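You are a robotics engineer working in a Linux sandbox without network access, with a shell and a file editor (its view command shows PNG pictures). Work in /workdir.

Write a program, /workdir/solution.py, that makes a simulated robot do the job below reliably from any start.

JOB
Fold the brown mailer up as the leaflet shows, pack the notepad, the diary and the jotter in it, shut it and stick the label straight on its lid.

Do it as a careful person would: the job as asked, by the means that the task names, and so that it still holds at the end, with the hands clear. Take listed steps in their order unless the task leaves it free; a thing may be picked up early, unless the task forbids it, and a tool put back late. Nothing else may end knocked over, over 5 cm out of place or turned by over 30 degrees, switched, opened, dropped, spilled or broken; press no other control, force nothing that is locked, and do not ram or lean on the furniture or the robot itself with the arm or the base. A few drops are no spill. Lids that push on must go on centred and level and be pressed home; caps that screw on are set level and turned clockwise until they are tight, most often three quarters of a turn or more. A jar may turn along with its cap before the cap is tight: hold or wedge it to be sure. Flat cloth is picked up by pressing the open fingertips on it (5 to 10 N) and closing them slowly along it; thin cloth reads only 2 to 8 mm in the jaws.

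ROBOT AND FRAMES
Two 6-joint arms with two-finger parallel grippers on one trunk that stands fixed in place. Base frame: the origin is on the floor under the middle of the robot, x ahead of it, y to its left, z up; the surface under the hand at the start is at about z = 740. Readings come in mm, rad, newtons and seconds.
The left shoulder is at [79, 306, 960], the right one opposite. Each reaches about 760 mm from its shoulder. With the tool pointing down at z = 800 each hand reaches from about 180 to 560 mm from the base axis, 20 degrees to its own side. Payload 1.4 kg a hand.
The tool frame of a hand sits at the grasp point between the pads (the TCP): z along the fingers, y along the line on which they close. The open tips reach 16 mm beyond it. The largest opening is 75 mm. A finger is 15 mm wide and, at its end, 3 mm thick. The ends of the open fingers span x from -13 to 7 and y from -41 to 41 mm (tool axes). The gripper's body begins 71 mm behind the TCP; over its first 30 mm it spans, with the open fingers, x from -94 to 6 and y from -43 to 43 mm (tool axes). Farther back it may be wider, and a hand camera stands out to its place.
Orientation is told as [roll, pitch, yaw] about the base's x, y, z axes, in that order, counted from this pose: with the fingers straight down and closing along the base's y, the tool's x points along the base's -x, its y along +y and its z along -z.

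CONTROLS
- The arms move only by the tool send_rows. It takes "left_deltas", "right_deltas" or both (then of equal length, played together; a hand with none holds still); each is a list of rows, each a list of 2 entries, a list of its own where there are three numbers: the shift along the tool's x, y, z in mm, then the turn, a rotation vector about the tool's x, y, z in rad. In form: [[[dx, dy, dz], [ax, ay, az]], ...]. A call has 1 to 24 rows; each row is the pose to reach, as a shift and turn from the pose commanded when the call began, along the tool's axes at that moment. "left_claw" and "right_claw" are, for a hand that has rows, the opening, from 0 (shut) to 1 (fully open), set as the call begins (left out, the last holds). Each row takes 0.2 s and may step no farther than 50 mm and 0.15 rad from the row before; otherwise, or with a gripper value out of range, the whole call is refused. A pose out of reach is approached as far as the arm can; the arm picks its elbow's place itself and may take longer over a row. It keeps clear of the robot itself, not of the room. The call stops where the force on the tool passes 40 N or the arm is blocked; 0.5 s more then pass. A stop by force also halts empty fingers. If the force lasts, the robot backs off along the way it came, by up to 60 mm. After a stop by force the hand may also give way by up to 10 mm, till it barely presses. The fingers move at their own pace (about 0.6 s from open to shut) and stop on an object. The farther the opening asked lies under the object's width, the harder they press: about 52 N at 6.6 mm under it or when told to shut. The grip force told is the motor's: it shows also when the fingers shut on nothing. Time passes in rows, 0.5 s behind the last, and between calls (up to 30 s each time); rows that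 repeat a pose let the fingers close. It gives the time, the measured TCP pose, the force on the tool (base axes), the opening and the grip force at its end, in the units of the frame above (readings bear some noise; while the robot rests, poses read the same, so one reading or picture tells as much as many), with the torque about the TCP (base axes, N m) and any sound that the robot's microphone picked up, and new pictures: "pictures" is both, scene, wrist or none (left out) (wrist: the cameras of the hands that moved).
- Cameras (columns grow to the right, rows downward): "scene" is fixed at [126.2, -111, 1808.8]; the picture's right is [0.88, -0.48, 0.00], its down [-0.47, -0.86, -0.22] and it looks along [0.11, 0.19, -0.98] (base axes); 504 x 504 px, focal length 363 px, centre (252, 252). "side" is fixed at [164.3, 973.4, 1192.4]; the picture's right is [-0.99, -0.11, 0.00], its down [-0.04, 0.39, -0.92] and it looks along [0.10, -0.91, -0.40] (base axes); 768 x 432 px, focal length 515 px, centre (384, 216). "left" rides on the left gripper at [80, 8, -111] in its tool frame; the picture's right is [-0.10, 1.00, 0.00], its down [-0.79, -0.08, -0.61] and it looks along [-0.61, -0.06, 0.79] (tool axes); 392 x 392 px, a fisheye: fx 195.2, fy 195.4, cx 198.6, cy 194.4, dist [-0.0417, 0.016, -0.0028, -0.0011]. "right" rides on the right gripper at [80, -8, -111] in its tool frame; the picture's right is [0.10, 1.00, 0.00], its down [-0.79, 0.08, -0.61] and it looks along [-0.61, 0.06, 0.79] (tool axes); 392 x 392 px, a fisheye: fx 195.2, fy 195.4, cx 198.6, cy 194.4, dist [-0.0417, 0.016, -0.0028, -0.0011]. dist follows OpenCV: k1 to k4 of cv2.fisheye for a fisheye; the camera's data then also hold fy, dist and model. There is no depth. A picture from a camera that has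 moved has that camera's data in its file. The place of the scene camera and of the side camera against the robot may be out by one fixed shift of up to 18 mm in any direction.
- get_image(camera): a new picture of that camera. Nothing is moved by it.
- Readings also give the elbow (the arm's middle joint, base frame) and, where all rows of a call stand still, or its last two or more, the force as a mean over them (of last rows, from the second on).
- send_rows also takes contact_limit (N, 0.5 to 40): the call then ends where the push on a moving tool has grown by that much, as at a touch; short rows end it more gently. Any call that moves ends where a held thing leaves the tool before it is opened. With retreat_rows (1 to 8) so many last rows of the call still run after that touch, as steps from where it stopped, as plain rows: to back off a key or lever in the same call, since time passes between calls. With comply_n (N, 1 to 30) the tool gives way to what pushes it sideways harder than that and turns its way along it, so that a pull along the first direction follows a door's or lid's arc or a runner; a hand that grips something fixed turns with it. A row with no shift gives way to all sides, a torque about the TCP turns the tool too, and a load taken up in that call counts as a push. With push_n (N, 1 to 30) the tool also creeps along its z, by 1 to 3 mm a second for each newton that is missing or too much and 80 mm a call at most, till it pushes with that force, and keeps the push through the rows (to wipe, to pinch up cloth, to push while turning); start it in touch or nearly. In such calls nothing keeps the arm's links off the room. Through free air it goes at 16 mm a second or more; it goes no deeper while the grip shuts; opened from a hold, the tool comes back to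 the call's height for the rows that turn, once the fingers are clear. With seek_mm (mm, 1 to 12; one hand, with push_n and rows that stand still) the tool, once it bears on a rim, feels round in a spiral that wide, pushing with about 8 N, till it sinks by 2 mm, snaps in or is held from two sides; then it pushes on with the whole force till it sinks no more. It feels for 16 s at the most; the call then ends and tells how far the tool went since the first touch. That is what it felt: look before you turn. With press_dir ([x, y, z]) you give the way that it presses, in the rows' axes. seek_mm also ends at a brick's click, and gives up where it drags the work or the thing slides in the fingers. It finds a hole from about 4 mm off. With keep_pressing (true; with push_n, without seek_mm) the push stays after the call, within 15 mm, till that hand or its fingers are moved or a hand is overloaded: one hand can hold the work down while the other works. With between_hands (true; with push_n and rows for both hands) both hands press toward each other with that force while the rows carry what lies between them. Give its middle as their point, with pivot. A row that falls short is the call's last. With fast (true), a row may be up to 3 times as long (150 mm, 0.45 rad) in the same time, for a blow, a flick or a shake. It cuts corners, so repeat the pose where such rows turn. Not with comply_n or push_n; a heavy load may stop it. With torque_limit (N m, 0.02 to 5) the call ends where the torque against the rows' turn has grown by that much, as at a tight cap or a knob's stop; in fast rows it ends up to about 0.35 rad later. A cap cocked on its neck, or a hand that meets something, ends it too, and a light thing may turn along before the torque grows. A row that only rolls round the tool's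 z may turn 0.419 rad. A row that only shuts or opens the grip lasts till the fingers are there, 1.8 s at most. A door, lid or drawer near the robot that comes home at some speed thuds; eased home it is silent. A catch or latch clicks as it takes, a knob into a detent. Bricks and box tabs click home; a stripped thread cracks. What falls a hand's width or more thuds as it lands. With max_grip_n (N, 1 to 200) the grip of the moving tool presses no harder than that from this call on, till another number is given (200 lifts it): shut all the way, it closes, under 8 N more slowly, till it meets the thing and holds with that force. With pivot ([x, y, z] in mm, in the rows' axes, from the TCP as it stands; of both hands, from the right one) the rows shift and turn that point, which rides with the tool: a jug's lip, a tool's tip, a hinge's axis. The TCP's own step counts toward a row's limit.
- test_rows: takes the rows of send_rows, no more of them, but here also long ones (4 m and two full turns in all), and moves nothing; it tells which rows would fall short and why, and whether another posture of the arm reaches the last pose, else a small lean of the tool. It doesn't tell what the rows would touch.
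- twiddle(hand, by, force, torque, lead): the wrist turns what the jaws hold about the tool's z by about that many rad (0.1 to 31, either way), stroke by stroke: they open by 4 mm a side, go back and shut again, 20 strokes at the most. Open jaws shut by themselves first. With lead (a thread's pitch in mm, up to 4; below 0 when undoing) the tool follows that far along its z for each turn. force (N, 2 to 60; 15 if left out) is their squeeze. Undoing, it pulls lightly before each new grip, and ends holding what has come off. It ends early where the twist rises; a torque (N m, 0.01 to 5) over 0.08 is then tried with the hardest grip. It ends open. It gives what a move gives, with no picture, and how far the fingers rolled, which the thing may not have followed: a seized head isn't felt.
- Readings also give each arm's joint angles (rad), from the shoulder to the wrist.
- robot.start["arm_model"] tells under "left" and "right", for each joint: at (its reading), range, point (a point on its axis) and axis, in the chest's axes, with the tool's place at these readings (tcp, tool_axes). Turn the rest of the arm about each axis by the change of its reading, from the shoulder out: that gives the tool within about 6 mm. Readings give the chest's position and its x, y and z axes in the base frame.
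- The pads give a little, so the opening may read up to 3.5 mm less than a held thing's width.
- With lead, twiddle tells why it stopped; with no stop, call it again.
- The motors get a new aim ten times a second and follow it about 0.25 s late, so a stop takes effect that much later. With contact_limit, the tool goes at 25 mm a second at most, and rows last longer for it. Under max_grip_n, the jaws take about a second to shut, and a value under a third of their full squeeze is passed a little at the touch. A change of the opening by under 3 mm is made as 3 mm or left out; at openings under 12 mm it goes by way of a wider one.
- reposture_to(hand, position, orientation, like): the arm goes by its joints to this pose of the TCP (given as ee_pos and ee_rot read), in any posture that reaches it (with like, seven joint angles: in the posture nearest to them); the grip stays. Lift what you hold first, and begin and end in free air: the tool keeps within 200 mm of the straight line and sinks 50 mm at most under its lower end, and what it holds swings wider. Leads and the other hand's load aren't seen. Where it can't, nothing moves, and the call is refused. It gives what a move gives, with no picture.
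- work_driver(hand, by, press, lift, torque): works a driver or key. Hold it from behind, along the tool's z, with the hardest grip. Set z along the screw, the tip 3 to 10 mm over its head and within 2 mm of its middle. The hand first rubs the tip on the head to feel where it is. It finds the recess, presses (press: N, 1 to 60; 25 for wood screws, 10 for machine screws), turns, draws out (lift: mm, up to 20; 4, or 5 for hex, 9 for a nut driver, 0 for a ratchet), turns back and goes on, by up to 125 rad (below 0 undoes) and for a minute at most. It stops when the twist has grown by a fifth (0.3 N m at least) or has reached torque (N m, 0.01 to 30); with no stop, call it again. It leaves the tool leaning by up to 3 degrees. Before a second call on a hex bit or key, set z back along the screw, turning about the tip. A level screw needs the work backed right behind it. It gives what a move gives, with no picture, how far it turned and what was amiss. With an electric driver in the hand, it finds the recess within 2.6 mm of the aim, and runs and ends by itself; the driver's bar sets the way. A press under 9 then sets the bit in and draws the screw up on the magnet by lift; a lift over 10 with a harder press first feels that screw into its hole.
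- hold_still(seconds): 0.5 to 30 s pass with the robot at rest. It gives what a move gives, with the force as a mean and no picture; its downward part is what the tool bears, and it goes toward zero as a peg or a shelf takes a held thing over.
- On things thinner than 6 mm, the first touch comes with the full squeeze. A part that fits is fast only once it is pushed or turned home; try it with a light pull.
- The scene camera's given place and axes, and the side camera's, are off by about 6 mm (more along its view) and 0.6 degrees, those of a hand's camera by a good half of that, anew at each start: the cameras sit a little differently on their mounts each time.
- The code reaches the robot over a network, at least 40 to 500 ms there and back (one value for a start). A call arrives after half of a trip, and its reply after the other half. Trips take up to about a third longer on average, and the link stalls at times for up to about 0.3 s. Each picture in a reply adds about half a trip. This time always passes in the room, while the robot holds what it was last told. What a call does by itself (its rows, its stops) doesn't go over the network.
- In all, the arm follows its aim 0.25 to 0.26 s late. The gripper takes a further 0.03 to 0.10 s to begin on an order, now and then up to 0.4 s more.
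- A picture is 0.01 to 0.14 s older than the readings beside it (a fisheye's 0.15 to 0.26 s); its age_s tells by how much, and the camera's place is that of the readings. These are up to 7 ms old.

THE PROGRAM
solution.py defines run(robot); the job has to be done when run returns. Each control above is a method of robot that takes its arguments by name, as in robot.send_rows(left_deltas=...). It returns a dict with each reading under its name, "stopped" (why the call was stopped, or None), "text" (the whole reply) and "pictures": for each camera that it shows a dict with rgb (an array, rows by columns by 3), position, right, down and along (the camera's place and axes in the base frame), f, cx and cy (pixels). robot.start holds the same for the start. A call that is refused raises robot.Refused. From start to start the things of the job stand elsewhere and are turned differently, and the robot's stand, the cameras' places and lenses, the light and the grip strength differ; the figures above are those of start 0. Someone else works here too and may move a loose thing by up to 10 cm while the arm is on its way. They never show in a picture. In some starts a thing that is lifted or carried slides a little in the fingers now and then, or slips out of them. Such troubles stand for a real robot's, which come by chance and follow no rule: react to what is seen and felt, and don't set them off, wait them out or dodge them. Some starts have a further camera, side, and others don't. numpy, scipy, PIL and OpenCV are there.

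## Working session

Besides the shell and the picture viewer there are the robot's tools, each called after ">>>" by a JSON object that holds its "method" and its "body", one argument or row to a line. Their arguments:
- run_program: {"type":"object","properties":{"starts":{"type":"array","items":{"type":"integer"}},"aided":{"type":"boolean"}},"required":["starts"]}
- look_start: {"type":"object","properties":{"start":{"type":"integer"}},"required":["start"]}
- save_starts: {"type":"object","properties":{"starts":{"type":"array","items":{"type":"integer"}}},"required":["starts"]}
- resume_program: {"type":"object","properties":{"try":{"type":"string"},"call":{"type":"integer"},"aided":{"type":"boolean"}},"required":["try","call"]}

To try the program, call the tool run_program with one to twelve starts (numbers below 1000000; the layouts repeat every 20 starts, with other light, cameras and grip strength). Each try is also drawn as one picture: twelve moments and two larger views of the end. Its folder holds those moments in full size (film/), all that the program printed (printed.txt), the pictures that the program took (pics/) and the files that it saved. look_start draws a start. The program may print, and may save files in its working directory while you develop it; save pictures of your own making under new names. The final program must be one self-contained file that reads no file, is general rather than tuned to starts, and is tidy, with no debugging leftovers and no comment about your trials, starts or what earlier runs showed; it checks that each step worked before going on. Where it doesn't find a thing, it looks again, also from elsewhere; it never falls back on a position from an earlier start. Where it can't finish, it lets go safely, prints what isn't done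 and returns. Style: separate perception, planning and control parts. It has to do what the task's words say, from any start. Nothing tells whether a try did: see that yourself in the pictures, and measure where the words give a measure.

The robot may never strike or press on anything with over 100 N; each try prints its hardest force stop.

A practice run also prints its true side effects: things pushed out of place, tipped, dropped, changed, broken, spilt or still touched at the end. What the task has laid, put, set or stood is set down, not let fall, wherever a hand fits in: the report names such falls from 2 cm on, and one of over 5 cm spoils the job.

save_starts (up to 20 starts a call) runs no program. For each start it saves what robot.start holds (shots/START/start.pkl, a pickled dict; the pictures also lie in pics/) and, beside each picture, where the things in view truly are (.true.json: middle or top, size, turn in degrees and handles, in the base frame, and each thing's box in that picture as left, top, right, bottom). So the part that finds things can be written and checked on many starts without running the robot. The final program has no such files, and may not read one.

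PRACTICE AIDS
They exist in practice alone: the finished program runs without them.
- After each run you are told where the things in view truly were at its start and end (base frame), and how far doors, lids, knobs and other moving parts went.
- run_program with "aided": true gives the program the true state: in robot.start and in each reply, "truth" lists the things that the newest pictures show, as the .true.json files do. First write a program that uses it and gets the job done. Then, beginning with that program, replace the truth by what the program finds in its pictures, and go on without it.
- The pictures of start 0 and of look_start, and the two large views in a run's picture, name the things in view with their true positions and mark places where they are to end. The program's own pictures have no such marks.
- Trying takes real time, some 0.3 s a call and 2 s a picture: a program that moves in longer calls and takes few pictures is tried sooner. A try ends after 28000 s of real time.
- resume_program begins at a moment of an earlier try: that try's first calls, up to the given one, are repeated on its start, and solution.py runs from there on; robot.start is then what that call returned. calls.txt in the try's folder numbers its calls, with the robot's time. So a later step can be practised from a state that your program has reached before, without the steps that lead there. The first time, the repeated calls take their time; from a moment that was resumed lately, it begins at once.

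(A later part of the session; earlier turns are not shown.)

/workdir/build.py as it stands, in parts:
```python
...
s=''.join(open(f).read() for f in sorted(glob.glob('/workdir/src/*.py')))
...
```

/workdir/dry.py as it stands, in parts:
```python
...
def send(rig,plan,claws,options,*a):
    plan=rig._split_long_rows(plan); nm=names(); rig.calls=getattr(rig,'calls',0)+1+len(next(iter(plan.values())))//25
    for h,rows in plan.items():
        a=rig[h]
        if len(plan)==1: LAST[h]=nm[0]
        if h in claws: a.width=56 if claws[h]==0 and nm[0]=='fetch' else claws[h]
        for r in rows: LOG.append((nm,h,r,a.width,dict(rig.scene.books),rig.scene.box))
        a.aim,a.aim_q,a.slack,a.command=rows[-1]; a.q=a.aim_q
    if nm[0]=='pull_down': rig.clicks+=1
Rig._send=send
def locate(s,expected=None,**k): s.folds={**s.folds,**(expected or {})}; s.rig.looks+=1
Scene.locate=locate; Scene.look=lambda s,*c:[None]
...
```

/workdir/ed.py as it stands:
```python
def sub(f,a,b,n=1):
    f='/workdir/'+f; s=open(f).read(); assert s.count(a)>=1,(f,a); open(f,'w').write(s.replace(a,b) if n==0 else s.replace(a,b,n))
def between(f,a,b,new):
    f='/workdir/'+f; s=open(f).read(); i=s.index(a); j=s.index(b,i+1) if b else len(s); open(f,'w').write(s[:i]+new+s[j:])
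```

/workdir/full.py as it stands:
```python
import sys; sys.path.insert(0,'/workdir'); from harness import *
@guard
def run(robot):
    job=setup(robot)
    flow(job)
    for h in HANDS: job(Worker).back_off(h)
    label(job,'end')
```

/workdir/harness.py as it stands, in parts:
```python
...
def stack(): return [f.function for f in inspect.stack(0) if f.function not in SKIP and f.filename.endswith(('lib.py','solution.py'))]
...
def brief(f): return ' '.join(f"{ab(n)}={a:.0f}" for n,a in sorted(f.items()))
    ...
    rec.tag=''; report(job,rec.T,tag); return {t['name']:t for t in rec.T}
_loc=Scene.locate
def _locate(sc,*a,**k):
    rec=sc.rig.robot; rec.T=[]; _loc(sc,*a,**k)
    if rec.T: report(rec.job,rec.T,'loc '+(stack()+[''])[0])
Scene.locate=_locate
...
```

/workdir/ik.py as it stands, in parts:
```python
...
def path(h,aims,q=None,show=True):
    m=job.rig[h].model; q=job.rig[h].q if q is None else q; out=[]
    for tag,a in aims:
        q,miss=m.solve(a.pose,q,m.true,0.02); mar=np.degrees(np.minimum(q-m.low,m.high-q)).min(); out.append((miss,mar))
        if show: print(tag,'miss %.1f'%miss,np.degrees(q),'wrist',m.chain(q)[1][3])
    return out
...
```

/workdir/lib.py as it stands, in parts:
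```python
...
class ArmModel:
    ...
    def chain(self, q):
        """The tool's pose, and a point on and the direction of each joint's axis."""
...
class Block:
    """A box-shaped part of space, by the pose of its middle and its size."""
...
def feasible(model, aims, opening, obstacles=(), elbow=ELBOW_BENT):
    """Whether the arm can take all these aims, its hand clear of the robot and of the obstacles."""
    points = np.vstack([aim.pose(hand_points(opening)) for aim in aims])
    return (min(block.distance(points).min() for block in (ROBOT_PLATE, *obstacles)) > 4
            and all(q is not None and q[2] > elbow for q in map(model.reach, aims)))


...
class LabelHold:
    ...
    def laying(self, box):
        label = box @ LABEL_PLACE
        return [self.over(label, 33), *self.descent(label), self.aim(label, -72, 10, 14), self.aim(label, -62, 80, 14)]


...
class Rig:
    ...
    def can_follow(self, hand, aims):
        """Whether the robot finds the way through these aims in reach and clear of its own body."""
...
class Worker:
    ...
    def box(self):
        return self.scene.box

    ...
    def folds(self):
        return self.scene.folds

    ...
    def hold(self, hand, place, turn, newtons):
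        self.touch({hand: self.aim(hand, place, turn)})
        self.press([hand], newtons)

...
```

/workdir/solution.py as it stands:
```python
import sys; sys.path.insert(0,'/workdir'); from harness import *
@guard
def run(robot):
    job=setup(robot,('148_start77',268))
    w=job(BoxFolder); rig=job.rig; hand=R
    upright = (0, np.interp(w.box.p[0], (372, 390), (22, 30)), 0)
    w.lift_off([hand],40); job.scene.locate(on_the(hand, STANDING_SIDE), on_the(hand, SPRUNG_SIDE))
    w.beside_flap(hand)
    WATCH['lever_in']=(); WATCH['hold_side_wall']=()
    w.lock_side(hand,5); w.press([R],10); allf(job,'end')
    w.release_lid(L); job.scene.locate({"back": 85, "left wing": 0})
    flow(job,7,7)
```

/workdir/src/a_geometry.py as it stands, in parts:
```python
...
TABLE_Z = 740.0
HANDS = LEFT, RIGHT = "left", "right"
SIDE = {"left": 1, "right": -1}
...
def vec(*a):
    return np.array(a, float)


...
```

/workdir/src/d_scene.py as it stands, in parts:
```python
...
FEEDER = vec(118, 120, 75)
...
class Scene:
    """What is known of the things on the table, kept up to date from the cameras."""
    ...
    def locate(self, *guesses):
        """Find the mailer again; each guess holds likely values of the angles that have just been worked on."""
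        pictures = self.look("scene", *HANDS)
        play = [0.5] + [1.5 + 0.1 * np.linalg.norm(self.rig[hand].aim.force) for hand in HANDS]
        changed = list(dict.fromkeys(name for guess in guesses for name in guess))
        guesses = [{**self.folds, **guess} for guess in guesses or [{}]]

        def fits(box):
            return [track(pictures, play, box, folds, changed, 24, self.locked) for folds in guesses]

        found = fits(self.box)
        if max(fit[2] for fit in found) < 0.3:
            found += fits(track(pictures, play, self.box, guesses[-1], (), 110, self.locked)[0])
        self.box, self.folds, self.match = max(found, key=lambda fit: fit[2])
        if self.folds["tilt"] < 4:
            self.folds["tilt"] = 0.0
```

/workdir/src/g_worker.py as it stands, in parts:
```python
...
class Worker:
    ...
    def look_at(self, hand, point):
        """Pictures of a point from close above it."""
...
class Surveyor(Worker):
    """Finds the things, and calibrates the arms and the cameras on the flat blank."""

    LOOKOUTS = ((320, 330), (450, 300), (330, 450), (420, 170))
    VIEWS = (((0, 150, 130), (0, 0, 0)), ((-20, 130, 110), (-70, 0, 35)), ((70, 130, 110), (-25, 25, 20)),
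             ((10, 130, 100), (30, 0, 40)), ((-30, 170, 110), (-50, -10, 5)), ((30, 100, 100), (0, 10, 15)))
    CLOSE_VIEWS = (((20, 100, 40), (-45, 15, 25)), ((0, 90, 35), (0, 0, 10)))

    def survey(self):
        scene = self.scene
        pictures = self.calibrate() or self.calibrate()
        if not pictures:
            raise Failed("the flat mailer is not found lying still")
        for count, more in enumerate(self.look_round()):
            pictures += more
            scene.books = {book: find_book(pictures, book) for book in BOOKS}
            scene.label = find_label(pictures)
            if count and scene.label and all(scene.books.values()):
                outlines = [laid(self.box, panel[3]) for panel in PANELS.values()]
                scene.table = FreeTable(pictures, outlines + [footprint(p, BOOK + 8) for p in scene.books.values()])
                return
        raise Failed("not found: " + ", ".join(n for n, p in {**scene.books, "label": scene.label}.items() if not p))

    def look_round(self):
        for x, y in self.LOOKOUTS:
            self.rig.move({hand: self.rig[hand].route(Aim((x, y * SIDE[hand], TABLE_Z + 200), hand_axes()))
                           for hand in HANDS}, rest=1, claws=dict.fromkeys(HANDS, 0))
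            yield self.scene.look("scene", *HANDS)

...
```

```bash
cd /workdir && cat > /tmp/e.py <<'E'
import sys; sys.path.insert(0,'/workdir')
from ed import *
sub('src/g_worker.py','''    LOOKOUTS = ((320, 330), (450, 300), (330, 450), (420, 170))
''','''    LOOKOUTS = ((320, 330), (450, 300), (330, 450), (420, 170))
    FAR_SPOTS = ((620, 400), (480, 600), (640, 200))
''')
sub('src/g_worker.py','''        for count, more in enumerate(self.look_round()):
''','''        far = (self.look_at(hand, vec(x, y * SIDE[hand], TABLE_Z + 60)) for hand in HANDS for x, y in self.FAR_SPOTS)
        for count, more in enumerate(chain(self.look_round(), far)):
''')
sub('dry.py',"if nm[0]=='pull_down': rig.clicks+=1","if nm[0]=='lever_in': rig.lev=getattr(rig,'lev',0)+1; rig.clicks+=2*(rig.lev%4==0)")
sub('dry.py',"def locate(s,expected=None,**k): s.folds={**s.folds,**(expected or {})}","def locate(s,expected=None,*a): s.folds={**s.folds,**(expected or {})}")
E
python3 /tmp/e.py; head -30 src/a_geometry.py; cat build.py; cat src/i_packer.py src/k_label.py
```

```text
"""Fold a roll-end mailer, pack three books into it, shut it and label it.

Lengths are in mm and angles in degrees unless a name says otherwise.  The
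mailer's frame has its origin under the middle of the floor panel, u toward
the lid, v to the left and z up.
"""
import re
from contextlib import suppress
from itertools import product

import cv2
import numpy as np
from scipy import ndimage, sparse
from scipy.optimize import least_squares, minimize
from scipy.sparse.csgraph import dijkstra
from scipy.spatial.transform import Rotation

# =============================================================================
# Geometry
# =============================================================================

TABLE_Z = 740.0
HANDS = LEFT, RIGHT = "left", "right"
SIDE = {"left": 1, "right": -1}
OTHER = {"left": "right", "right": "left"}
TOOL_DOWN = np.diag([-1.0, 1.0, -1.0])


def vec(*a):
    return np.array(a, float)
import glob,sys
s=''.join(open(f).read() for f in sorted(glob.glob('/workdir/src/*.py')))
open('/workdir/lib.py','w').write(s)
if 'final' in sys.argv: open('/workdir/solution.py','w').write(s)


class Packer(Worker):
    """Slides the books out of the mailer's way and, later, stacks them in it; the left hand does both."""

    def others(self, book, among=BOOKS):
        return [self.scene.books[name] for name in among if name != book]

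    def grasp(self, book, among=BOOKS):
        return plan_grasp(self.rig[LEFT].model, self.scene.books[book], self.others(book, among))

    def sight(self, book, among, pictures=None):
        """Find a book again, searching for it if need be; tells whether it lay where it was thought to be."""
        books = self.scene.books
        before = books[book]
        found = find_book(pictures, book) if pictures else None
        for point in (before.p, *((x, y, before.p[2]) for x, y in ((450, 330), (300, 330), (560, 230), (430, 480)))):
            if not found:
                pictures = self.look_at(LEFT, vec(*point))
                found = find_book(pictures, book)
        if not found:
            raise Failed(f"the {book} is not found")
        books[book] = found
        for other in among:
            if other != book and np.linalg.norm(books[other].p - found.p) < 220:
                books[other] = find_book(pictures, other) or books[other]
        return np.linalg.norm(found.p - before.p) < 12 and abs(wrap(found.yaw - before.yaw, 180)) < 10

    def make_room(self):
        scene, stations = self.scene, Stations(self.scene)

        def room(points, at_goal=True):
            return stations.room_for_books(self.box, points) if at_goal else clearance(BLANK_PATCHES, [self.box], points)

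        for least in [10] * 7 + [0] * 3:
            books = [b for b in BOOKS if room(footprint(scene.books[b], BOOK)) < least or not self.grasp(b)]
            if not books:
                return
            self.slide_one(books, BOOKS, room)
        raise Failed("the books cannot be got out of the way")

    def slide_one(self, books, among, room):
        """Slide the one of these books that has the freest way."""
        scene = self.scene
        book, way, R = choose_slide(self.rig[LEFT].model, {b: scene.books[b] for b in among}, books, scene.table, room)
        if not book:
            raise Failed(f"the {books[0]} is out of reach")
        if not self.sight(book, among):
            return
        top = Aim(scene.books[book].p, R)
        try:
            self.travel(LEFT, top.shifted((0, 0, 50)), claws={LEFT: 0})
            self.touch({LEFT: top})
            self.press([LEFT], 7)
            self.slide({LEFT: [vec(x, y, self.rig[LEFT].aim.place[2]) for x, y, _ in way]})
            self.lift_off([LEFT], 50)
        except Blocked:
            self.back_off(LEFT)
        scene.books[book] = Pose(way[-1], scene.books[book].R)
        self.sight(book, among)

    def pack(self):
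        for layer in range(self.scene.packed, len(BOOKS)):
            book = BOOKS[layer]
            self.keep_box_in_place()
            for _ in range(4):
                try:
                    self.stow(self.fetch(book, BOOKS[layer:]), layer)
                except Blocked:
                    self.set_down()
                if self.lies_packed(book, layer):
                    break
            else:
                raise Failed(f"the {book} does not get into the mailer")
            self.scene.packed += 1

    def fetch(self, book, among):
        """Pick a book up; gives the hand's lean."""
        rig = self.rig
        self.sight(book, among)
        for _ in range(6):
            grasp = self.grasp(book, among)
            if not grasp:
                self.slide_one([book], among, lambda points, _: clearance([patch(-70, 70, -120, 150)], [self.box], points))
                continue
            self.travel(LEFT, book_aim(*grasp, 110), claws={LEFT: FULL_OPENING})
            if self.sight(book, among, self.scene.look(LEFT)):
                break
        else:
            raise Failed(f"the {book} cannot be taken")
        pose, lean = grasp
        seen = self.scene.books[book]
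        pose = Pose(seen.p, pose.R @ rz(wrap(seen.yaw - pose.yaw, 180)))
        rig.move({LEFT: book_aim(pose, lean, 26)}, rest=1)
        rig.move({LEFT: book_aim(pose, lean, 4)}, speed=30, rest=1)
        rig.grip(LEFT, 0, 6, max_grip_n=45)
        if abs(rig[LEFT].width - BOOK[1]) > 6:
            raise Blocked(f"the {book} is not between the fingers")
        rig.move({LEFT: book_aim(pose, lean, 44)}, speed=60)
        return lean

    def in_box(self, lean, u, v, z, force=NO_FORCE):
        """The hand with a book across the box, tilted so that the gripper keeps off the upright lid."""
        return Aim(self.box((u, v, z)), self.box.R @ ry(-8) @ rz(-90) @ hand_axes(0, lean, 0), force, BOOK_GRIP)

    def stow(self, lean, layer):
        rig, rest = self.rig, 8 + BOOK[2] * layer
        self.travel(LEFT, self.in_box(lean, -15, 215, 46))
        self.scene.locate()
        rig.move({LEFT: [self.in_box(lean, *place, 100) for place in ((-15, 200), (-15, 60), (-8, 0))]}, speed=150, rest=1)
        rig.move({LEFT: self.in_box(lean, 0, 0, rest + 26)}, speed=80)
        rig.move({LEFT: [self.in_box(lean, 0, 0, rest + 1), self.in_box(lean, 0, 0, rest, (0, 0, -2))]}, speed=25, rest=1)
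        rig.grip(LEFT, 63, 2)
        rig.move({LEFT: [self.in_box(lean, 0, 0, rest + 4), self.in_box(lean, -12, 0, 95)]}, speed=80)
        rig.move({LEFT: self.in_box(lean, -20, 20, 125)}, rest=1)

    def set_down(self):
        """After a stop: put a book that is still held down below the hand, and clear the hand."""
        rig, arm = self.rig, self.rig[LEFT]
        with suppress(Blocked):
            if abs(arm.width - BOOK[1]) < 6:
                rig.move({LEFT: arm.aim.shifted((0, 0, TABLE_Z + 2 - arm.aim.place[2]))}, speed=25, contact_limit=8)
        with suppress(Blocked):
            rig.grip(LEFT, 68)
        self.back_off(LEFT)

    def lies_packed(self, book, layer):
        inside = table_grid(6, (-24, 25), (-40, 41), CARD + BOOK[2] * (layer + 1))
        picture = self.scene.look(LEFT)[0]
        self.rig.move({LEFT: self.in_box(0, -25, 215, 130)}, rest=1)
        self.scene.locate()
        return picture.at(cover(picture, book), self.box(inside)).mean() > 0.3


class Labeller(Worker):
    """Takes the label off its feeder with the right hand and sticks it on the lid."""

    VIEWS = (((60, 30, 140), (80, 0, 20)), ((100, 0, 150), (0, -10, 25)), ((75, 55, 140), (80, 5, 35)),
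             ((100, 40, 150), (20, 0, 40)), ((85, 85, 140), (80, 8, 50)))
    HOLDING_TURNS = ((-30, 0, 35), (10, -10, 35), (45, -10, 35), (80, 0, 35), (45, -25, 25), (-30, 15, 45))

    def stick(self):
        if not self.scene.labelled:
            hold = self.prepare()
            try:
                self.take(hold)
                place = self.align(hold)
            except Blocked:
                self.put_back(hold)
                raise
            self.scene.labelled = True
            self.lay(hold, place)
        self.dab()
        self.inspect()

    def prepare(self):
        """Gives a hold in which the label can be both taken and laid, sliding the mailer where that needs it."""
        rig, scene = self.rig, self.scene
        for _ in range(4):
            self.step_aside(LEFT)
            self.sight()
            holds = [hold for hold in label_holds(rig[RIGHT].model, scene) if rig.can_follow(RIGHT, hold.taking(scene.label))]
            for hold in holds:
                if self.can_lay(hold, self.box):
                    return hold
            for station, hold in product(label_stations(scene), holds):
                if all(self.can_lay(hold, station @ Pose((du, 0, 0), rz(turn))) for du, turn in ((-6, -4), (6, 4))):
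                    self.drag([station], (0, 85, LABEL_PLACE.p[2]))
                    break
        raise Failed("the label is out of reach")

    def can_lay(self, hold, box):
        """Whether the right hand can lay the label so, with its wrist out of the left hand's room."""
        aims = hold.laying(box)
        return box.yaw + hold.swing > -22 and feasible(self.rig[RIGHT].model, aims, 14, [Block(self.scene.feeder, FEEDER)]) and self.rig.can_follow(RIGHT, aims)

    def left_way(self, ways):
        """The first of these lists of aims that the left hand can follow beside the right one."""
        for aims in ways:
            if feasible(self.rig[LEFT].model, aims, 0) and self.rig.can_follow(LEFT, aims):
                return aims
        raise Blocked("the left hand has no room beside the right")

    def sight(self):
        """Find the label again, from close above it."""
        scene = self.scene
        for _ in range(4):
            pictures = self.look_at(RIGHT, scene.label.p)
            found, drop = fit_label(pictures[0], find_label(pictures) or scene.label, on_feeder=True)
            moved = np.linalg.norm(found.p - scene.label.p) > 20
            scene.label = found
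            if drop > 0.6 and not moved:
                return
        raise Failed("the label is not found")

    def take(self, hold):
        """Bring one finger under the label's overhanging end and close on it while rising."""
        rig, label = self.rig, self.scene.label
        self.travel(RIGHT, hold.aim(label, -60, 40, 40), claws={RIGHT: 40})
        rig.move({RIGHT: hold.aim(label, -54, -16, 40)}, speed=100)
        rig.move({RIGHT: hold.aim(label, hold.PINCH, -16, 40)}, speed=60, rest=1)
        rig.move({RIGHT: hold.aim(label, hold.PINCH + 1, -4, 16)}, claws={RIGHT: 16}, rest=2, max_grip_n=30)
        rig.move({RIGHT: hold.aim(label, hold.PINCH, 3)}, claws={RIGHT: 0}, rest=4)
        rig.move({RIGHT: [hold.aim(label, -33, 22), hold.aim(label, -40, hold.landing[1] + 15)]}, speed=60)

    def put_back(self, hold):
        """After a failed try: open the fingers where the label was taken, in case that they hold it."""
        rig, label = self.rig, self.scene.label
        self.back_off(LEFT)
        if rig[RIGHT].width < 3:
            self.travel(RIGHT, hold.over(label, 20))
            rig.move({RIGHT: hold.descent(label)}, speed=40)
            rig.move({RIGHT: [hold.aim(label, -31, -6, 24), hold.aim(label, -58, -6, 24)]}, claws={RIGHT: 24}, speed=30)
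        self.back_off(RIGHT)

    def align(self, hold):
        """Look at the label over the lid; gives the pose to lay it at, allowing for how it sits in the fingers."""
        self.travel(RIGHT, hold.over(self.box @ LABEL_PLACE, 33))
        self.travel(LEFT, self.aim(LEFT, (70, 150, 160), (45, 0, 35)), claws={LEFT: 0})
        self.travel(LEFT, *self.left_way([self.aim(LEFT, *view)] for view in self.VIEWS))
        self.scene.locate()
        meant = hold.carried(self.rig[RIGHT].pose)
        seen, drop = fit_label(*self.scene.look(LEFT), meant)
        if drop < 0.5:
            raise Blocked("the label is not in the fingers")
        return self.box @ LABEL_PLACE @ seen.inv() @ meant

    def lay(self, hold, place):
        """Lower the label onto the lid, far end first, and let it go while the left hand holds it down."""
        rig, spot = self.rig, LABEL_PLACE((20, 0, 0))
        with suppress(Blocked):
            rig.move({RIGHT: hold.over(place, 12)}, speed=80, rest=1)
            rig.move({RIGHT: hold.descent(place)}, speed=40, rest=1)
        with suppress(Blocked):
            above, down = self.left_way([self.aim(LEFT, spot + (0, 0, z), turn) for z in (45, 0)] for turn in self.HOLDING_TURNS)
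            self.travel(LEFT, above)
            self.touch({LEFT: down})
            self.press([LEFT], 8)
        rig.move({RIGHT: hold.aim(place, -33, 6, 14)}, claws={RIGHT: 14}, rest=2)
        rig.move({RIGHT: [hold.aim(place, -45, 6, 14), hold.aim(place, -70, 10, 14)]}, speed=30, rest=1)
        rig.move({RIGHT: hold.aim(place, -60, 80, 14)})
        self.lift_off([LEFT], 45)

    def dab(self):
        """Press the label down from end to end."""
        for hand in HANDS:
            self.step_aside(hand)
        spots = [self.box(LABEL_PLACE((u, 0, 0))) for u in (0, -18, -36, 36)]
        R = plan_press(self.rig[LEFT].model, LEFT, spots)
        if R is None:
            raise Failed("the label is out of reach")
        self.travel(LEFT, Aim(spots[0] + (0, 0, 50), R), claws={LEFT: 0})
        for spot in spots:
            self.touch({LEFT: Aim(spot, R)})
            self.press([LEFT], 6)
            self.lift_off([LEFT], 15)
        self.lift_off([LEFT], 90)

    def inspect(self):
        self.scene.locate({"lid": 90})
        meant = self.box @ LABEL_PLACE
        seen, drop = fit_label(*self.scene.look(LEFT), meant)
        if drop < 0.4 or abs(seen.yaw - meant.yaw) > 6:
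            raise Failed("the label is not seen to lie straight on the lid")
```

```bash
cd /workdir && cat > /tmp/e.py <<'E'
import sys; sys.path.insert(0,'/workdir')
from ed import *
sub('src/a_geometry.py','from itertools import product','from itertools import chain, product')
sub('src/d_scene.py','self.box, self.folds, self.match = max','self.box, self.folds, _ = max')
sub('src/k_label.py','''        aims = hold.laying(box)
        return box.yaw + hold.swing > -22 and feasible(self.rig[RIGHT].model, aims, 14, [Block(self.scene.feeder, FEEDER)]) and self.rig.can_follow(RIGHT, aims)
''','''        aims, feeder = hold.laying(box), Block(self.scene.feeder, FEEDER)
        return (box.yaw + hold.swing > -22 and feasible(self.rig[RIGHT].model, aims, 14, [feeder])
                and self.rig.can_follow(RIGHT, aims))
''')
sub('harness.py','''    rec=sc.rig.robot; rec.T=[]; _loc(sc,*a,**k)
''','''    rec=sc.rig.robot; rec.T=[]; SHARES.clear(); _loc(sc,*a,**k); sc.match=max(SHARES)
    if not rec.T: print(f'  [{rec.n}] loc {(stack()+[""])[0]} ({sc.box.p[0]:.0f},{sc.box.p[1]:.0f},{sc.box.yaw:.0f})',brief({n:sc.folds[n] for g in a for n in g}),f'm{sc.match:.2f}')
''')
sub('harness.py','''_loc=Scene.locate
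''','''_loc=Scene.locate; SHARES=[]; _tr=lib.track
def _track(*a):
    r=_tr(*a); SHARES.append(r[2]); return r
lib.track=_track
''')
E
python3 /tmp/e.py; python3 build.py final; python3 -c "import solution"; python3 -m pyflakes solution.py 2>&1 | head; ./dryall | cut -c1-200
```

```text
python3.13: No module named pyflakes
0: A(335,50) B(396,105) R(400,0) P(360,0) slid n(237,468)>(272,504) d(304,347)>(356,408) j(506,322)>(500,408) end(360,0)/0 | fold_wingR:feeder=7 leave_lidR:feeder=7 layR:feeder=8 
1: A(335,0) B(396,0) R(400,0) P(360,0) slid n(590,138)>(308,300) d(588,274)>(536,312) j(435,228)>(416,312) end(360,0)/0 |  
2: A(335,0) B(396,0) R(400,0) P(360,0) slid d(430,302)>(476,336) j(638,253)>(512,456) end(360,0)/0 |  
3: A(335,125) B(396,85) R(400,15) P(360,55) slid j(511,375)>(512,432) end(430,55)/0 | bend_front_wallR:feeder=7 let_goR:feeder=7 
4: A(335,0) B(396,80) R(400,0) P(360,0) slid d(557,352)>(500,408) j(635,451)>(476,540) end(360,0)/0 |  
5: A(315,20) B(396,50) R(400,0) P(360,0) slid n(252,469)>(272,480) end(360,0)/0 |  
6: A(335,100) B(396,150) R(400,35) P(360,35) slid n(228,411)>(284,444) j(546,340)>(464,564) end(360,35)/0 | slide_oneL:plate=3 slideL:camx=-31 slideL:plate=3 dragR:feeder=3 overfold_front_wallL:dev=-5
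7: A(335,0) B(396,60) R(400,0) P(360,0) slid n(542,285)>(344,492) d(421,236)>(512,360) end(430,0)/0 | fold_wingR:feeder=7 
8: A(335,0) B(396,0) R(400,0) P(360,0) slid n(329,241)>(308,300) j(629,169)>(404,396) end(360,0)/0 |  
9: A(335,0) B(396,10) R(400,0) P(360,0) slid n(482,272)>(392,312) j(633,285)>(536,312) end(430,0)/0 |  
10: A(330,0) B(396,10) R(400,0) P(360,0) slid n(499,280)>(500,312) d(220,232)>(296,420) j(486,165)>(356,312) end(360,0)/0 | fetchL:camx=4 
11: A(335,0) B(396,0) R(400,0) P(360,0) slid n(530,156)>(536,288) d(258,266)>(284,300) end(360,0)/15 |  
12: A(305,0) B(396,0) R(400,0) P(360,0) slid n(219,289)>(284,300) d(435,223)>(440,312) j(569,172)>(524,420) end(360,0)/0 | fold_earR:leaf=-8 
13: A(335,5) B(396,70) R(400,0) P(360,0) slid d(345,317)>(272,348) j(448,310)>(464,372) end(360,0)/0 | fold_wingR:feeder=7 leave_lidR:feeder=8 
14: A(335,75) B(396,135) R(400,10) P(360,10) slid n(290,380)>(272,420) d(402,365)>(404,444) j(539,346)>(512,444) end(360,10)/0 | slideL:plate=3 slide_oneL:plate=3 overfold_front_wallL:dev=-3 fold_wing
15: A(335,0) B(396,50) R(400,0) P(360,0) slid n(342,322)>(344,348) d(472,390)>(476,468) j(472,270)>(476,348) end(360,0)/0 | fold_wingR:feeder=7 
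16: A(335,0) B(396,0) R(400,0) P(360,0) slid n(423,223)>(344,288) d(475,337)>(428,360) j(595,145)>(536,300) end(360,0)/15 |  
17: A(335,80) B(396,140) R(400,20) P(360,15) slid n(314,399)>(308,432) j(627,350)>(464,564) end(360,15)/0 | overfold_front_wallL:dev=-4 fold_wingR:feeder=7 leave_lidR:feeder=7 
18: A(335,0) B(396,5) R(400,0) P(360,0) slid d(506,238)>(488,516) end(360,0)/0 |  
19: A(335,30) B(396,90) R(400,0) P(360,0) slid j(518,335)>(524,396) end(360,0)/0 | fold_wingR:feeder=7 
```

```bash
cd /workdir && cp full.py solution.py; cat ov
```

```text
#!/bin/bash
for d in /workdir/runs/$1_*; do echo "## $(basename $d)"; grep -E 'BLOCKED|EXC|label|rect|hold |stopped|== done|Trying|left way|False|moved [0-9]{2}' $d/log.txt | sed -E 's/ +$//; s/  +/ /g; s/np.float64//; s/array//g' | cut -c1-170 | head -${2:-22}; done
```

>>> {"method": "run_program", "body": {
  "starts": [80,90,91,92,93,95,98,99,103,106,87,97],
  "aided": true
}}

```text
start 80: the program ran to its end; ended at 945 s after 532 calls; force stops 0; side effects: none; picture: runs/157_start80/film.png
truly, at the start (base frame, mm): brown mailer middle [283.0, 55.0, 741.0], turned -73.0 degrees; notepad middle [237.0, 468.0, 748.0], turned -161.0 degrees; brown mailer inside top [287.0, 56.0, 743.0], turned -73.0 degrees; diary middle [304.0, 347.0, 748.0], turned 148.0 degrees; jotter middle [506.0, 322.0, 748.0], turned -61.0 degrees; label middle [294.0, -278.0, 815.0], turned -73.0 degrees; brown mailer right outer wall middle [325.0, -76.0, 741.0], turned to 0.0 degrees (shut 90.0, open 0.0); brown mailer front wall middle [200.0, 28.0, 741.0], turned to 0.0 degrees (shut 90.0, open 0.0); brown mailer right front ear middle [240.0, -96.0, 741.0], turned to -0.0 degrees (shut 90.0, open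 0.0); brown mailer right wall top middle [335.0, -107.0, 741.0], turned to 0.0 degrees (shut 90.0, open 0.0); brown mailer back wall middle [368.0, 81.0, 741.0], turned to -0.0 degrees (shut 90.0, open 0.0); brown mailer right back ear middle [406.0, -44.0, 741.0], turned to 0.0 degrees (shut 90.0, open 0.0); brown mailer right inner wall middle [344.0, -138.0, 741.0], turned to 0.0 degrees (shut 90.0, open 0.0); brown mailer left inner wall middle [223.0, 247.0, 741.0], turned to 0.0 degrees (shut 90.0, open 0.0); brown mailer left wall top middle [232.0, 217.0, 741.0], turned to 0.0 degrees (shut 90.0, open 0.0); brown mailer left front ear middle [161.0, 154.0, 741.0], turned to -0.0 degrees (shut 90.0, open 0.0)
truly, at the end (base frame, mm): brown mailer inside top [439.0, -1.0, 743.0], turned -86.0 degrees; label middle [436.0, -19.0, 799.0], turned -86.0 degrees; brown mailer lid middle [436.0, -1.0, 797.0], turned to 91.4 degrees (shut 90.0, open 0.0); brown mailer right wall top middle [443.0, -106.0, 800.0], turned to 82.1 degrees (shut 90.0, open 0.0); brown mailer back wall middle [494.0, 3.0, 771.0], turned to 90.9 degrees (shut 90.0, open 0.0); brown mailer left wall top middle [428.0, 104.0, 799.0], turned to 93.5 degrees (shut 90.0, open 0.0); brown mailer tuck flap middle [379.0, -5.0, 769.0], turned to 88.2 degrees (shut 90.0, open 0.0); brown mailer front wall middle [376.0, -5.0, 770.0], turned to 89.4 degrees (shut 90.0, open 0.0); brown mailer right inner wall middle [443.0, -102.0, 772.0], turned to 97.1 degrees (shut 90.0, open 0.0); brown mailer left lid wing middle [429.0, 91.0, 776.0], turned to 102.8 degrees (shut 90.0, open 0.0); brown mailer right outer wall middle [443.0, -109.0, 771.0], turned to 89.6 degrees (shut 90.0, open 0.0); brown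 mailer left inner wall middle [428.0, 100.0, 771.0], turned to 85.8 degrees (shut 90.0, open 0.0); brown mailer left outer wall middle [427.0, 107.0, 771.0], turned to 89.5 degrees (shut 90.0, open 0.0); label feeder middle [331.0, -267.0, 777.0], turned -73.0 degrees; brown mailer left front ear middle [394.0, 101.0, 769.0], turned to 89.5 degrees (shut 90.0, open 0.0); leaflet middle [758.0, -22.0, 873.0], turned -90.0 degrees
truly, parts that move: brown mailer right outer wall turns from 90 (shut) to 0 (open) degrees: 0 at the start, 0 to 90.5 on the way, 89.6 at the end; brown mailer front wall turns from 90 (shut) to 0 (open) degrees: 0 at the start, 0 to 161.6 on the way, 89.4 at the end; brown mailer right front ear turns from 90 (shut) to 0 (open) degrees: -0 at the start, -78.9 to 169.9 on the way, 89.5 at the end; brown mailer right wall top turns from 90 (shut) to 0 (open) degrees: 0 at the start, 0 to 98.1 on the way, 82.1 at the end; brown mailer back wall turns from 90 (shut) to 0 (open) degrees: -0 at the start, -0 to 92.3 on the way, 90.9 at the end; brown mailer right back ear turns from 90 (shut) to 0 (open) degrees: 0 at the start, 0 to 171.9 on the way, 89.5 at the end; brown mailer right inner wall turns from 90 (shut) to 0 (open) degrees: 0 at the start, 0 to 107.6 on the way, 97.1 at the end; brown mailer left inner wall turns from 90 (shut) to 0 (open) degrees: 0 at the start, 0 to 111.4 on the way, 85.8 at the end

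start 90: the program ran to its end; ended at 855 s after 510 calls; force stops 0; side effects: none; picture: runs/157_start90/film.png
truly, at the start (base frame, mm): brown mailer middle [249.0, -35.0, 741.0], turned -81.0 degrees; notepad middle [499.0, 280.0, 748.0], turned -34.0 degrees; brown mailer inside top [253.0, -35.0, 743.0], turned -81.0 degrees; diary middle [220.0, 232.0, 748.0], turned 175.0 degrees; jotter middle [486.0, 165.0, 748.0], turned -14.0 degrees; label middle [357.0, -345.0, 815.0], turned -126.0 degrees; brown mailer right back ear middle [355.0, -151.0, 741.0], turned to 0.0 degrees (shut 90.0, open 0.0); brown mailer right outer wall middle [270.0, -171.0, 741.0], turned to 0.0 degrees (shut 90.0, open 0.0); brown mailer right wall top middle [275.0, -203.0, 741.0], turned to 0.0 degrees (shut 90.0, open 0.0); brown mailer back wall middle [336.0, -21.0, 741.0], turned to -0.0 degrees (shut 90.0, open 0.0); brown mailer right inner wall middle [281.0, -234.0, 741.0], turned to 0.0 degrees (shut 90.0, open 0.0); brown mailer right lid wing middle [441.0, -124.0, 741.0], turned to 0.0 degrees (shut 90.0, open 0.0); brown mailer right front ear middle [184.0, -178.0, 741.0], turned to -0.0 degrees (shut 90.0, open 0.0); brown mailer lid middle [421.0, -8.0, 741.0], turned to -0.0 degrees (shut 90.0, open 0.0); brown mailer front wall middle [162.0, -49.0, 741.0], turned to 0.0 degrees (shut 90.0, open 0.0); brown mailer tuck flap middle [503.0, 5.0, 741.0], turned to -0.0 degrees (shut 90.0, open 0.0)
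truly, at the end (base frame, mm): brown mailer inside top [354.0, 0.0, 743.0], turned -90.0 degrees; label middle [353.0, -21.0, 799.0], turned -89.0 degrees; brown mailer lid middle [350.0, 0.0, 797.0], turned to 91.0 degrees (shut 90.0, open 0.0); brown mailer right wall top middle [350.0, -105.0, 800.0], turned to 83.6 degrees (shut 90.0, open 0.0); brown mailer back wall middle [408.0, 0.0, 771.0], turned to 91.3 degrees (shut 90.0, open 0.0); brown mailer left wall top middle [350.0, 105.0, 800.0], turned to 87.4 degrees (shut 90.0, open 0.0); brown mailer tuck flap middle [294.0, 0.0, 769.0], turned to 88.5 degrees (shut 90.0, open 0.0); brown mailer front wall middle [291.0, 0.0, 770.0], turned to 89.2 degrees (shut 90.0, open 0.0); brown mailer right inner wall middle [350.0, -101.0, 772.0], turned to 95.6 degrees (shut 90.0, open 0.0); brown mailer right outer wall middle [350.0, -108.0, 771.0], turned to 89.6 degrees (shut 90.0, open 0.0); brown mailer left inner wall middle [350.0, 101.0, 771.0], turned to 91.9 degrees (shut 90.0, open 0.0); brown mailer left outer wall middle [350.0, 109.0, 771.0], turned to 89.5 degrees (shut 90.0, open 0.0); label feeder middle [388.0, -368.0, 777.0], turned -126.0 degrees; leaflet middle [740.0, -122.0, 873.0], turned -84.0 degrees
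truly, parts that move: brown mailer right back ear turns from 90 (shut) to 0 (open) degrees: 0 at the start, 0 to 172 on the way, 89.5 at the end; brown mailer right outer wall turns from 90 (shut) to 0 (open) degrees: 0 at the start, 0 to 90.5 on the way, 89.6 at the end; brown mailer right wall top turns from 90 (shut) to 0 (open) degrees: 0 at the start, 0 to 98.2 on the way, 83.6 at the end; brown mailer back wall turns from 90 (shut) to 0 (open) degrees: -0 at the start, -0 to 92.3 on the way, 91.3 at the end; brown mailer right inner wall turns from 90 (shut) to 0 (open) degrees: 0 at the start, 0 to 107.7 on the way, 95.6 at the end; brown mailer right lid wing turns from 90 (shut) to 0 (open) degrees: 0 at the start, -2.7 to 172 on the way, 103.2 at the end; brown mailer right front ear turns from 90 (shut) to 0 (open) degrees: -0 at the start, -78.8 to 172 on the way, 89.5 at the end; brown mailer lid turns from 90 (shut) to 0 (open) degrees: -0 at the start, -3.4 to 91 on the way, 91 at the end

start 91: the program ran to its end; ended at 837 s after 547 calls; force stops 0; side effects: none; picture: runs/157_start91/film.png
truly, at the start (base frame, mm): brown mailer middle [311.0, -78.0, 741.0], turned -88.0 degrees; notepad middle [530.0, 156.0, 748.0], turned -173.0 degrees; brown mailer inside top [315.0, -78.0, 743.0], turned -88.0 degrees; diary middle [258.0, 266.0, 748.0], turned 30.0 degrees; jotter middle [434.0, 324.0, 748.0], turned -120.0 degrees; label middle [398.0, -483.0, 815.0], turned -56.0 degrees; brown mailer right outer wall middle [316.0, -215.0, 741.0], turned to 0.0 degrees (shut 90.0, open 0.0); brown mailer right back ear middle [403.0, -205.0, 741.0], turned to 0.0 degrees (shut 90.0, open 0.0); brown mailer left inner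 wall middle [303.0, 124.0, 741.0], turned to 0.0 degrees (shut 90.0, open 0.0); brown mailer right wall top middle [318.0, -247.0, 741.0], turned to 0.0 degrees (shut 90.0, open 0.0); brown mailer left wall top middle [304.0, 92.0, 741.0], turned to 0.0 degrees (shut 90.0, open 0.0); brown mailer back wall middle [399.0, -74.0, 741.0], turned to -0.0 degrees (shut 90.0, open 0.0); brown mailer right inner wall middle [319.0, -279.0, 741.0], turned to 0.0 degrees (shut 90.0, open 0.0); brown mailer left back ear middle [392.0, 57.0, 741.0], turned to 0.0 degrees (shut 90.0, open 0.0); brown mailer left outer wall middle [305.0, 60.0, 741.0], turned to 0.0 degrees (shut 90.0, open 0.0); brown mailer right front ear middle [229.0, -212.0, 741.0], turned to -0.0 degrees (shut 90.0, open 0.0)
truly, at the end (base frame, mm): brown mailer middle [367.0, -4.0, 741.0], turned -78.0 degrees; brown mailer inside top [371.0, -3.0, 743.0], turned -78.0 degrees; label middle [370.0, -24.0, 799.0], turned -77.0 degrees; brown mailer lid middle [367.0, -4.0, 797.0], turned to 91.1 degrees (shut 90.0, open 0.0); brown mailer back wall middle [424.0, 8.0, 771.0], turned to 91.2 degrees (shut 90.0, open 0.0); brown mailer right wall top middle [389.0, -107.0, 800.0], turned to 82.3 degrees (shut 90.0, open 0.0); brown mailer left wall top middle [345.0, 98.0, 800.0], turned to 81.0 degrees (shut 90.0, open 0.0); brown mailer left lid wing middle [347.0, 86.0, 776.0], turned to 102.4 degrees (shut 90.0, open 0.0); brown mailer tuck flap middle [312.0, -16.0, 769.0], turned to 88.4 degrees (shut 90.0, open 0.0); brown mailer front wall middle [309.0, -17.0, 770.0], turned to 89.3 degrees (shut 90.0, open 0.0); brown mailer right inner wall middle [388.0, -103.0, 772.0], turned to 97.0 degrees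 (shut 90.0, open 0.0); brown mailer right outer wall middle [390.0, -110.0, 771.0], turned to 89.6 degrees (shut 90.0, open 0.0); brown mailer left inner wall middle [345.0, 95.0, 772.0], turned to 98.2 degrees (shut 90.0, open 0.0); brown mailer left outer wall middle [344.0, 102.0, 771.0], turned to 89.6 degrees (shut 90.0, open 0.0); label feeder middle [429.0, -462.0, 777.0], turned -56.0 degrees; leaflet middle [723.0, -131.0, 873.0], turned -85.0 degrees
truly, parts that move: brown mailer right outer wall turns from 90 (shut) to 0 (open) degrees: 0 at the start, 0 to 90.5 on the way, 89.6 at the end; brown mailer right back ear turns from 90 (shut) to 0 (open) degrees: 0 at the start, 0 to 172 on the way, 89.5 at the end; brown mailer left inner wall turns from 90 (shut) to 0 (open) degrees: 0 at the start, 0 to 111.7 on the way, 98.2 at the end; brown mailer right wall top turns from 90 (shut) to 0 (open) degrees: 0 at the start, 0 to 98.2 on the way, 82.3 at the end; brown mailer left wall top turns from 90 (shut) to 0 (open) degrees: 0 at the start, 0 to 98.4 on the way, 81 at the end; brown mailer back wall turns from 90 (shut) to 0 (open) degrees: -0 at the start, -0 to 92.3 on the way, 91.2 at the end; brown mailer right inner wall turns from 90 (shut) to 0 (open) degrees: 0 at the start, 0 to 112 on the way, 97 at the end; brown mailer left back ear turns from 90 (shut) to 0 (open) degrees: 0 at the start, 0 to 171.9 on the way, 89.5 at the end

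start 92: the program ran to its end; ended at 953 s after 527 calls; force stops 0; side effects: none; picture: runs/157_start92/film.png
truly, at the start (base frame, mm): brown mailer middle [310.0, -102.0, 741.0], turned -79.0 degrees; notepad middle [219.0, 289.0, 748.0], turned 153.0 degrees; brown mailer inside top [314.0, -101.0, 743.0], turned -79.0 degrees; diary middle [435.0, 223.0, 748.0], turned 27.0 degrees; jotter middle [569.0, 172.0, 748.0], turned 1.0 degrees; label middle [361.0, -398.0, 815.0], turned -120.0 degrees; brown mailer front wall middle [224.0, -119.0, 741.0], turned to 0.0 degrees (shut 90.0, open 0.0); brown mailer right outer wall middle [338.0, -237.0, 741.0], turned to 0.0 degrees (shut 90.0, open 0.0); brown mailer back wall middle [397.0, -84.0, 741.0], turned to -0.0 degrees (shut 90.0, open 0.0); brown mailer right front ear middle [251.0, -248.0, 741.0], turned to -0.0 degrees (shut 90.0, open 0.0); brown mailer right wall top middle [344.0, -268.0, 741.0], turned to 0.0 degrees (shut 90.0, open 0.0); brown mailer right back ear middle [421.0, -213.0, 741.0], turned to 0.0 degrees (shut 90.0, open 0.0); brown mailer right inner wall middle [350.0, -300.0, 741.0], turned to 0.0 degrees (shut 90.0, open 0.0); brown mailer left outer wall middle [283.0, 33.0, 741.0], turned to 0.0 degrees (shut 90.0, open 0.0); brown mailer left front ear middle [199.0, 9.0, 741.0], turned to -0.0 degrees (shut 90.0, open 0.0); brown mailer lid middle [481.0, -67.0, 741.0], turned to -0.0 degrees (shut 90.0, open 0.0)
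truly, at the end (base frame, mm): brown mailer inside top [370.0, -1.0, 743.0], turned -91.0 degrees; label middle [368.0, -23.0, 799.0], turned -92.0 degrees; brown mailer lid middle [367.0, -1.0, 797.0], turned to 91.1 degrees (shut 90.0, open 0.0); brown mailer right wall top middle [365.0, -106.0, 800.0], turned to 82.1 degrees (shut 90.0, open 0.0); brown mailer back wall middle [425.0, -2.0, 771.0], turned to 91.2 degrees (shut 90.0, open 0.0); brown mailer left wall top middle [368.0, 104.0, 800.0], turned to 82.0 degrees (shut 90.0, open 0.0); brown mailer right inner wall middle [365.0, -103.0, 772.0], turned to 97.1 degrees (shut 90.0, open 0.0); brown mailer tuck flap middle [310.0, 0.0, 769.0], turned to 88.5 degrees (shut 90.0, open 0.0); brown mailer front wall middle [307.0, 0.0, 770.0], turned to 89.2 degrees (shut 90.0, open 0.0); brown mailer left lid wing middle [368.0, 91.0, 776.0], turned to 102.8 degrees (shut 90.0, open 0.0); brown mailer right outer wall middle [365.0, -110.0, 771.0], turned to 89.6 degrees (shut 90.0, open 0.0); brown mailer left inner wall middle [368.0, 100.0, 772.0], turned to 97.2 degrees (shut 90.0, open 0.0); brown mailer left outer wall middle [368.0, 107.0, 771.0], turned to 89.6 degrees (shut 90.0, open 0.0); label feeder middle [394.0, -417.0, 777.0], turned -120.0 degrees; leaflet middle [704.0, -149.0, 873.0], turned -93.0 degrees
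truly, parts that move: brown mailer front wall turns from 90 (shut) to 0 (open) degrees: 0 at the start, 0 to 161.8 on the way, 89.2 at the end; brown mailer right outer wall turns from 90 (shut) to 0 (open) degrees: 0 at the start, 0 to 90.5 on the way, 89.6 at the end; brown mailer back wall turns from 90 (shut) to 0 (open) degrees: -0 at the start, -0 to 92.3 on the way, 91.2 at the end; brown mailer right front ear turns from 90 (shut) to 0 (open) degrees: -0 at the start, -78.8 to 172 on the way, 89.5 at the end; brown mailer right wall top turns from 90 (shut) to 0 (open) degrees: 0 at the start, 0 to 98.2 on the way, 82.1 at the end; brown mailer right back ear turns from 90 (shut) to 0 (open) degrees: 0 at the start, 0 to 172 on the way, 89.5 at the end; brown mailer right inner wall turns from 90 (shut) to 0 (open) degrees: 0 at the start, 0 to 111.2 on the way, 97.1 at the end; brown mailer left outer wall turns from 90 (shut) to 0 (open) degrees: 0 at the start, 0 to 90.5 on the way, 89.6 at the end

start 93: the program ran to its end; ended at 731 s after 499 calls; force stops 0; side effects: none; picture: runs/157_start93/film.png
truly, at the start (base frame, mm): brown mailer middle [289.0, -46.0, 741.0], turned -97.0 degrees; notepad middle [358.0, 457.0, 748.0], turned 13.0 degrees; brown mailer inside top [293.0, -46.0, 743.0], turned -97.0 degrees; diary middle [345.0, 317.0, 748.0], turned 82.0 degrees; jotter middle [448.0, 310.0, 748.0], turned 53.0 degrees; label middle [386.0, -309.0, 815.0], turned -70.0 degrees; brown mailer front wall middle [202.0, -34.0, 741.0], turned to 0.0 degrees (shut 90.0, open 0.0); brown mailer back wall middle [377.0, -57.0, 741.0], turned to -0.0 degrees (shut 90.0, open 0.0); brown mailer left outer wall middle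 [307.0, 91.0, 741.0], turned to 0.0 degrees (shut 90.0, open 0.0); brown mailer left front ear middle [220.0, 95.0, 741.0], turned to -0.0 degrees (shut 90.0, open 0.0); brown mailer left inner wall middle [315.0, 154.0, 741.0], turned to 0.0 degrees (shut 90.0, open 0.0); brown mailer right outer wall middle [272.0, -182.0, 741.0], turned to 0.0 degrees (shut 90.0, open 0.0); brown mailer left wall top middle [311.0, 123.0, 741.0], turned to 0.0 degrees (shut 90.0, open 0.0); brown mailer right front ear middle [186.0, -165.0, 741.0], turned to -0.0 degrees (shut 90.0, open 0.0); brown mailer left back ear middle [392.0, 73.0, 741.0], turned to 0.0 degrees (shut 90.0, open 0.0); brown mailer right back ear middle [358.0, -187.0, 741.0], turned to 0.0 degrees (shut 90.0, open 0.0)
truly, at the end (base frame, mm): brown mailer inside top [348.0, -4.0, 743.0], turned -91.0 degrees; label middle [348.0, -26.0, 799.0], turned -90.0 degrees; brown mailer lid middle [345.0, -4.0, 797.0], turned to 91.1 degrees (shut 90.0, open 0.0); brown mailer right wall top middle [343.0, -109.0, 800.0], turned to 90.0 degrees (shut 90.0, open 0.0); brown mailer back wall middle [403.0, -5.0, 771.0], turned to 91.2 degrees (shut 90.0, open 0.0); brown mailer right lid wing middle [343.0, -96.0, 776.0], turned to 103.2 degrees (shut 90.0, open 0.0); brown mailer left wall top middle [345.0, 101.0, 800.0], turned to 88.0 degrees (shut 90.0, open 0.0); brown mailer right inner wall middle [343.0, -106.0, 771.0], turned to 89.3 degrees (shut 90.0, open 0.0); brown mailer tuck flap middle [288.0, -3.0, 769.0], turned to 88.4 degrees (shut 90.0, open 0.0); brown mailer front wall middle [285.0, -3.0, 770.0], turned to 89.2 degrees (shut 90.0, open 0.0); brown mailer right outer wall middle [343.0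, -113.0, 771.0], turned to 89.5 degrees (shut 90.0, open 0.0); brown mailer left inner wall middle [345.0, 97.0, 771.0], turned to 91.3 degrees (shut 90.0, open 0.0); brown mailer left outer wall middle [346.0, 104.0, 771.0], turned to 89.5 degrees (shut 90.0, open 0.0); label feeder middle [422.0, -296.0, 777.0], turned -70.0 degrees; leaflet middle [736.0, 24.0, 873.0], turned -81.0 degrees
truly, parts that move: brown mailer front wall turns from 90 (shut) to 0 (open) degrees: 0 at the start, 0 to 161.8 on the way, 89.2 at the end; brown mailer back wall turns from 90 (shut) to 0 (open) degrees: -0 at the start, -0 to 92.3 on the way, 91.2 at the end; brown mailer left outer wall turns from 90 (shut) to 0 (open) degrees: 0 at the start, 0 to 90.5 on the way, 89.5 at the end; brown mailer left front ear turns from 90 (shut) to 0 (open) degrees: -0 at the start, -78.8 to 167.3 on the way, 89.5 at the end; brown mailer left inner wall turns from 90 (shut) to 0 (open) degrees: 0 at the start, 0 to 111.1 on the way, 91.3 at the end; brown mailer right outer wall turns from 90 (shut) to 0 (open) degrees: 0 at the start, 0 to 90.5 on the way, 89.5 at the end; brown mailer left wall top turns from 90 (shut) to 0 (open) degrees: 0 at the start, 0 to 98.3 on the way, 88 at the end; brown mailer right front ear turns from 90 (shut) to 0 (open) degrees: -0 at the start, -78.8 to 171.9 on the way, 89.5 at the end

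start 95: the program ran to its end; ended at 706 s after 519 calls; force stops 0; side effects: none; picture: runs/157_start95/film.png
truly, at the start (base frame, mm): brown mailer middle [322.0, -11.0, 741.0], turned -82.0 degrees; notepad middle [342.0, 322.0, 748.0], turned -13.0 degrees; brown mailer inside top [326.0, -10.0, 743.0], turned -82.0 degrees; diary middle [472.0, 390.0, 748.0], turned 6.0 degrees; jotter middle [472.0, 270.0, 748.0], turned -127.0 degrees; label middle [506.0, -268.0, 815.0], turned -88.0 degrees; brown mailer front wall middle [235.0, -23.0, 741.0], turned to 0.0 degrees (shut 90.0, open 0.0); brown mailer right front ear middle [254.0, -153.0, 741.0], turned to -0.0 degrees (shut 90.0, open 0.0); brown mailer left front ear middle [219.0, 107.0, 741.0], turned to -0.0 degrees (shut 90.0, open 0.0); brown mailer back wall middle [410.0, 1.0, 741.0], turned to -0.0 degrees (shut 90.0, open 0.0); brown mailer right outer wall middle [341.0, -147.0, 741.0], turned to 0.0 degrees (shut 90.0, open 0.0); brown mailer left outer wall middle [304.0, 125.0, 741.0], turned to 0.0 degrees (shut 90.0, open 0.0); brown mailer right wall top middle [345.0, -179.0, 741.0], turned to 0.0 degrees (shut 90.0, open 0.0); brown mailer left wall top middle [299.0, 157.0, 741.0], turned to 0.0 degrees (shut 90.0, open 0.0); brown mailer right back ear middle [426.0, -129.0, 741.0], turned to 0.0 degrees (shut 90.0, open 0.0); brown mailer left back ear middle [390.0, 131.0, 741.0], turned to 0.0 degrees (shut 90.0, open 0.0)
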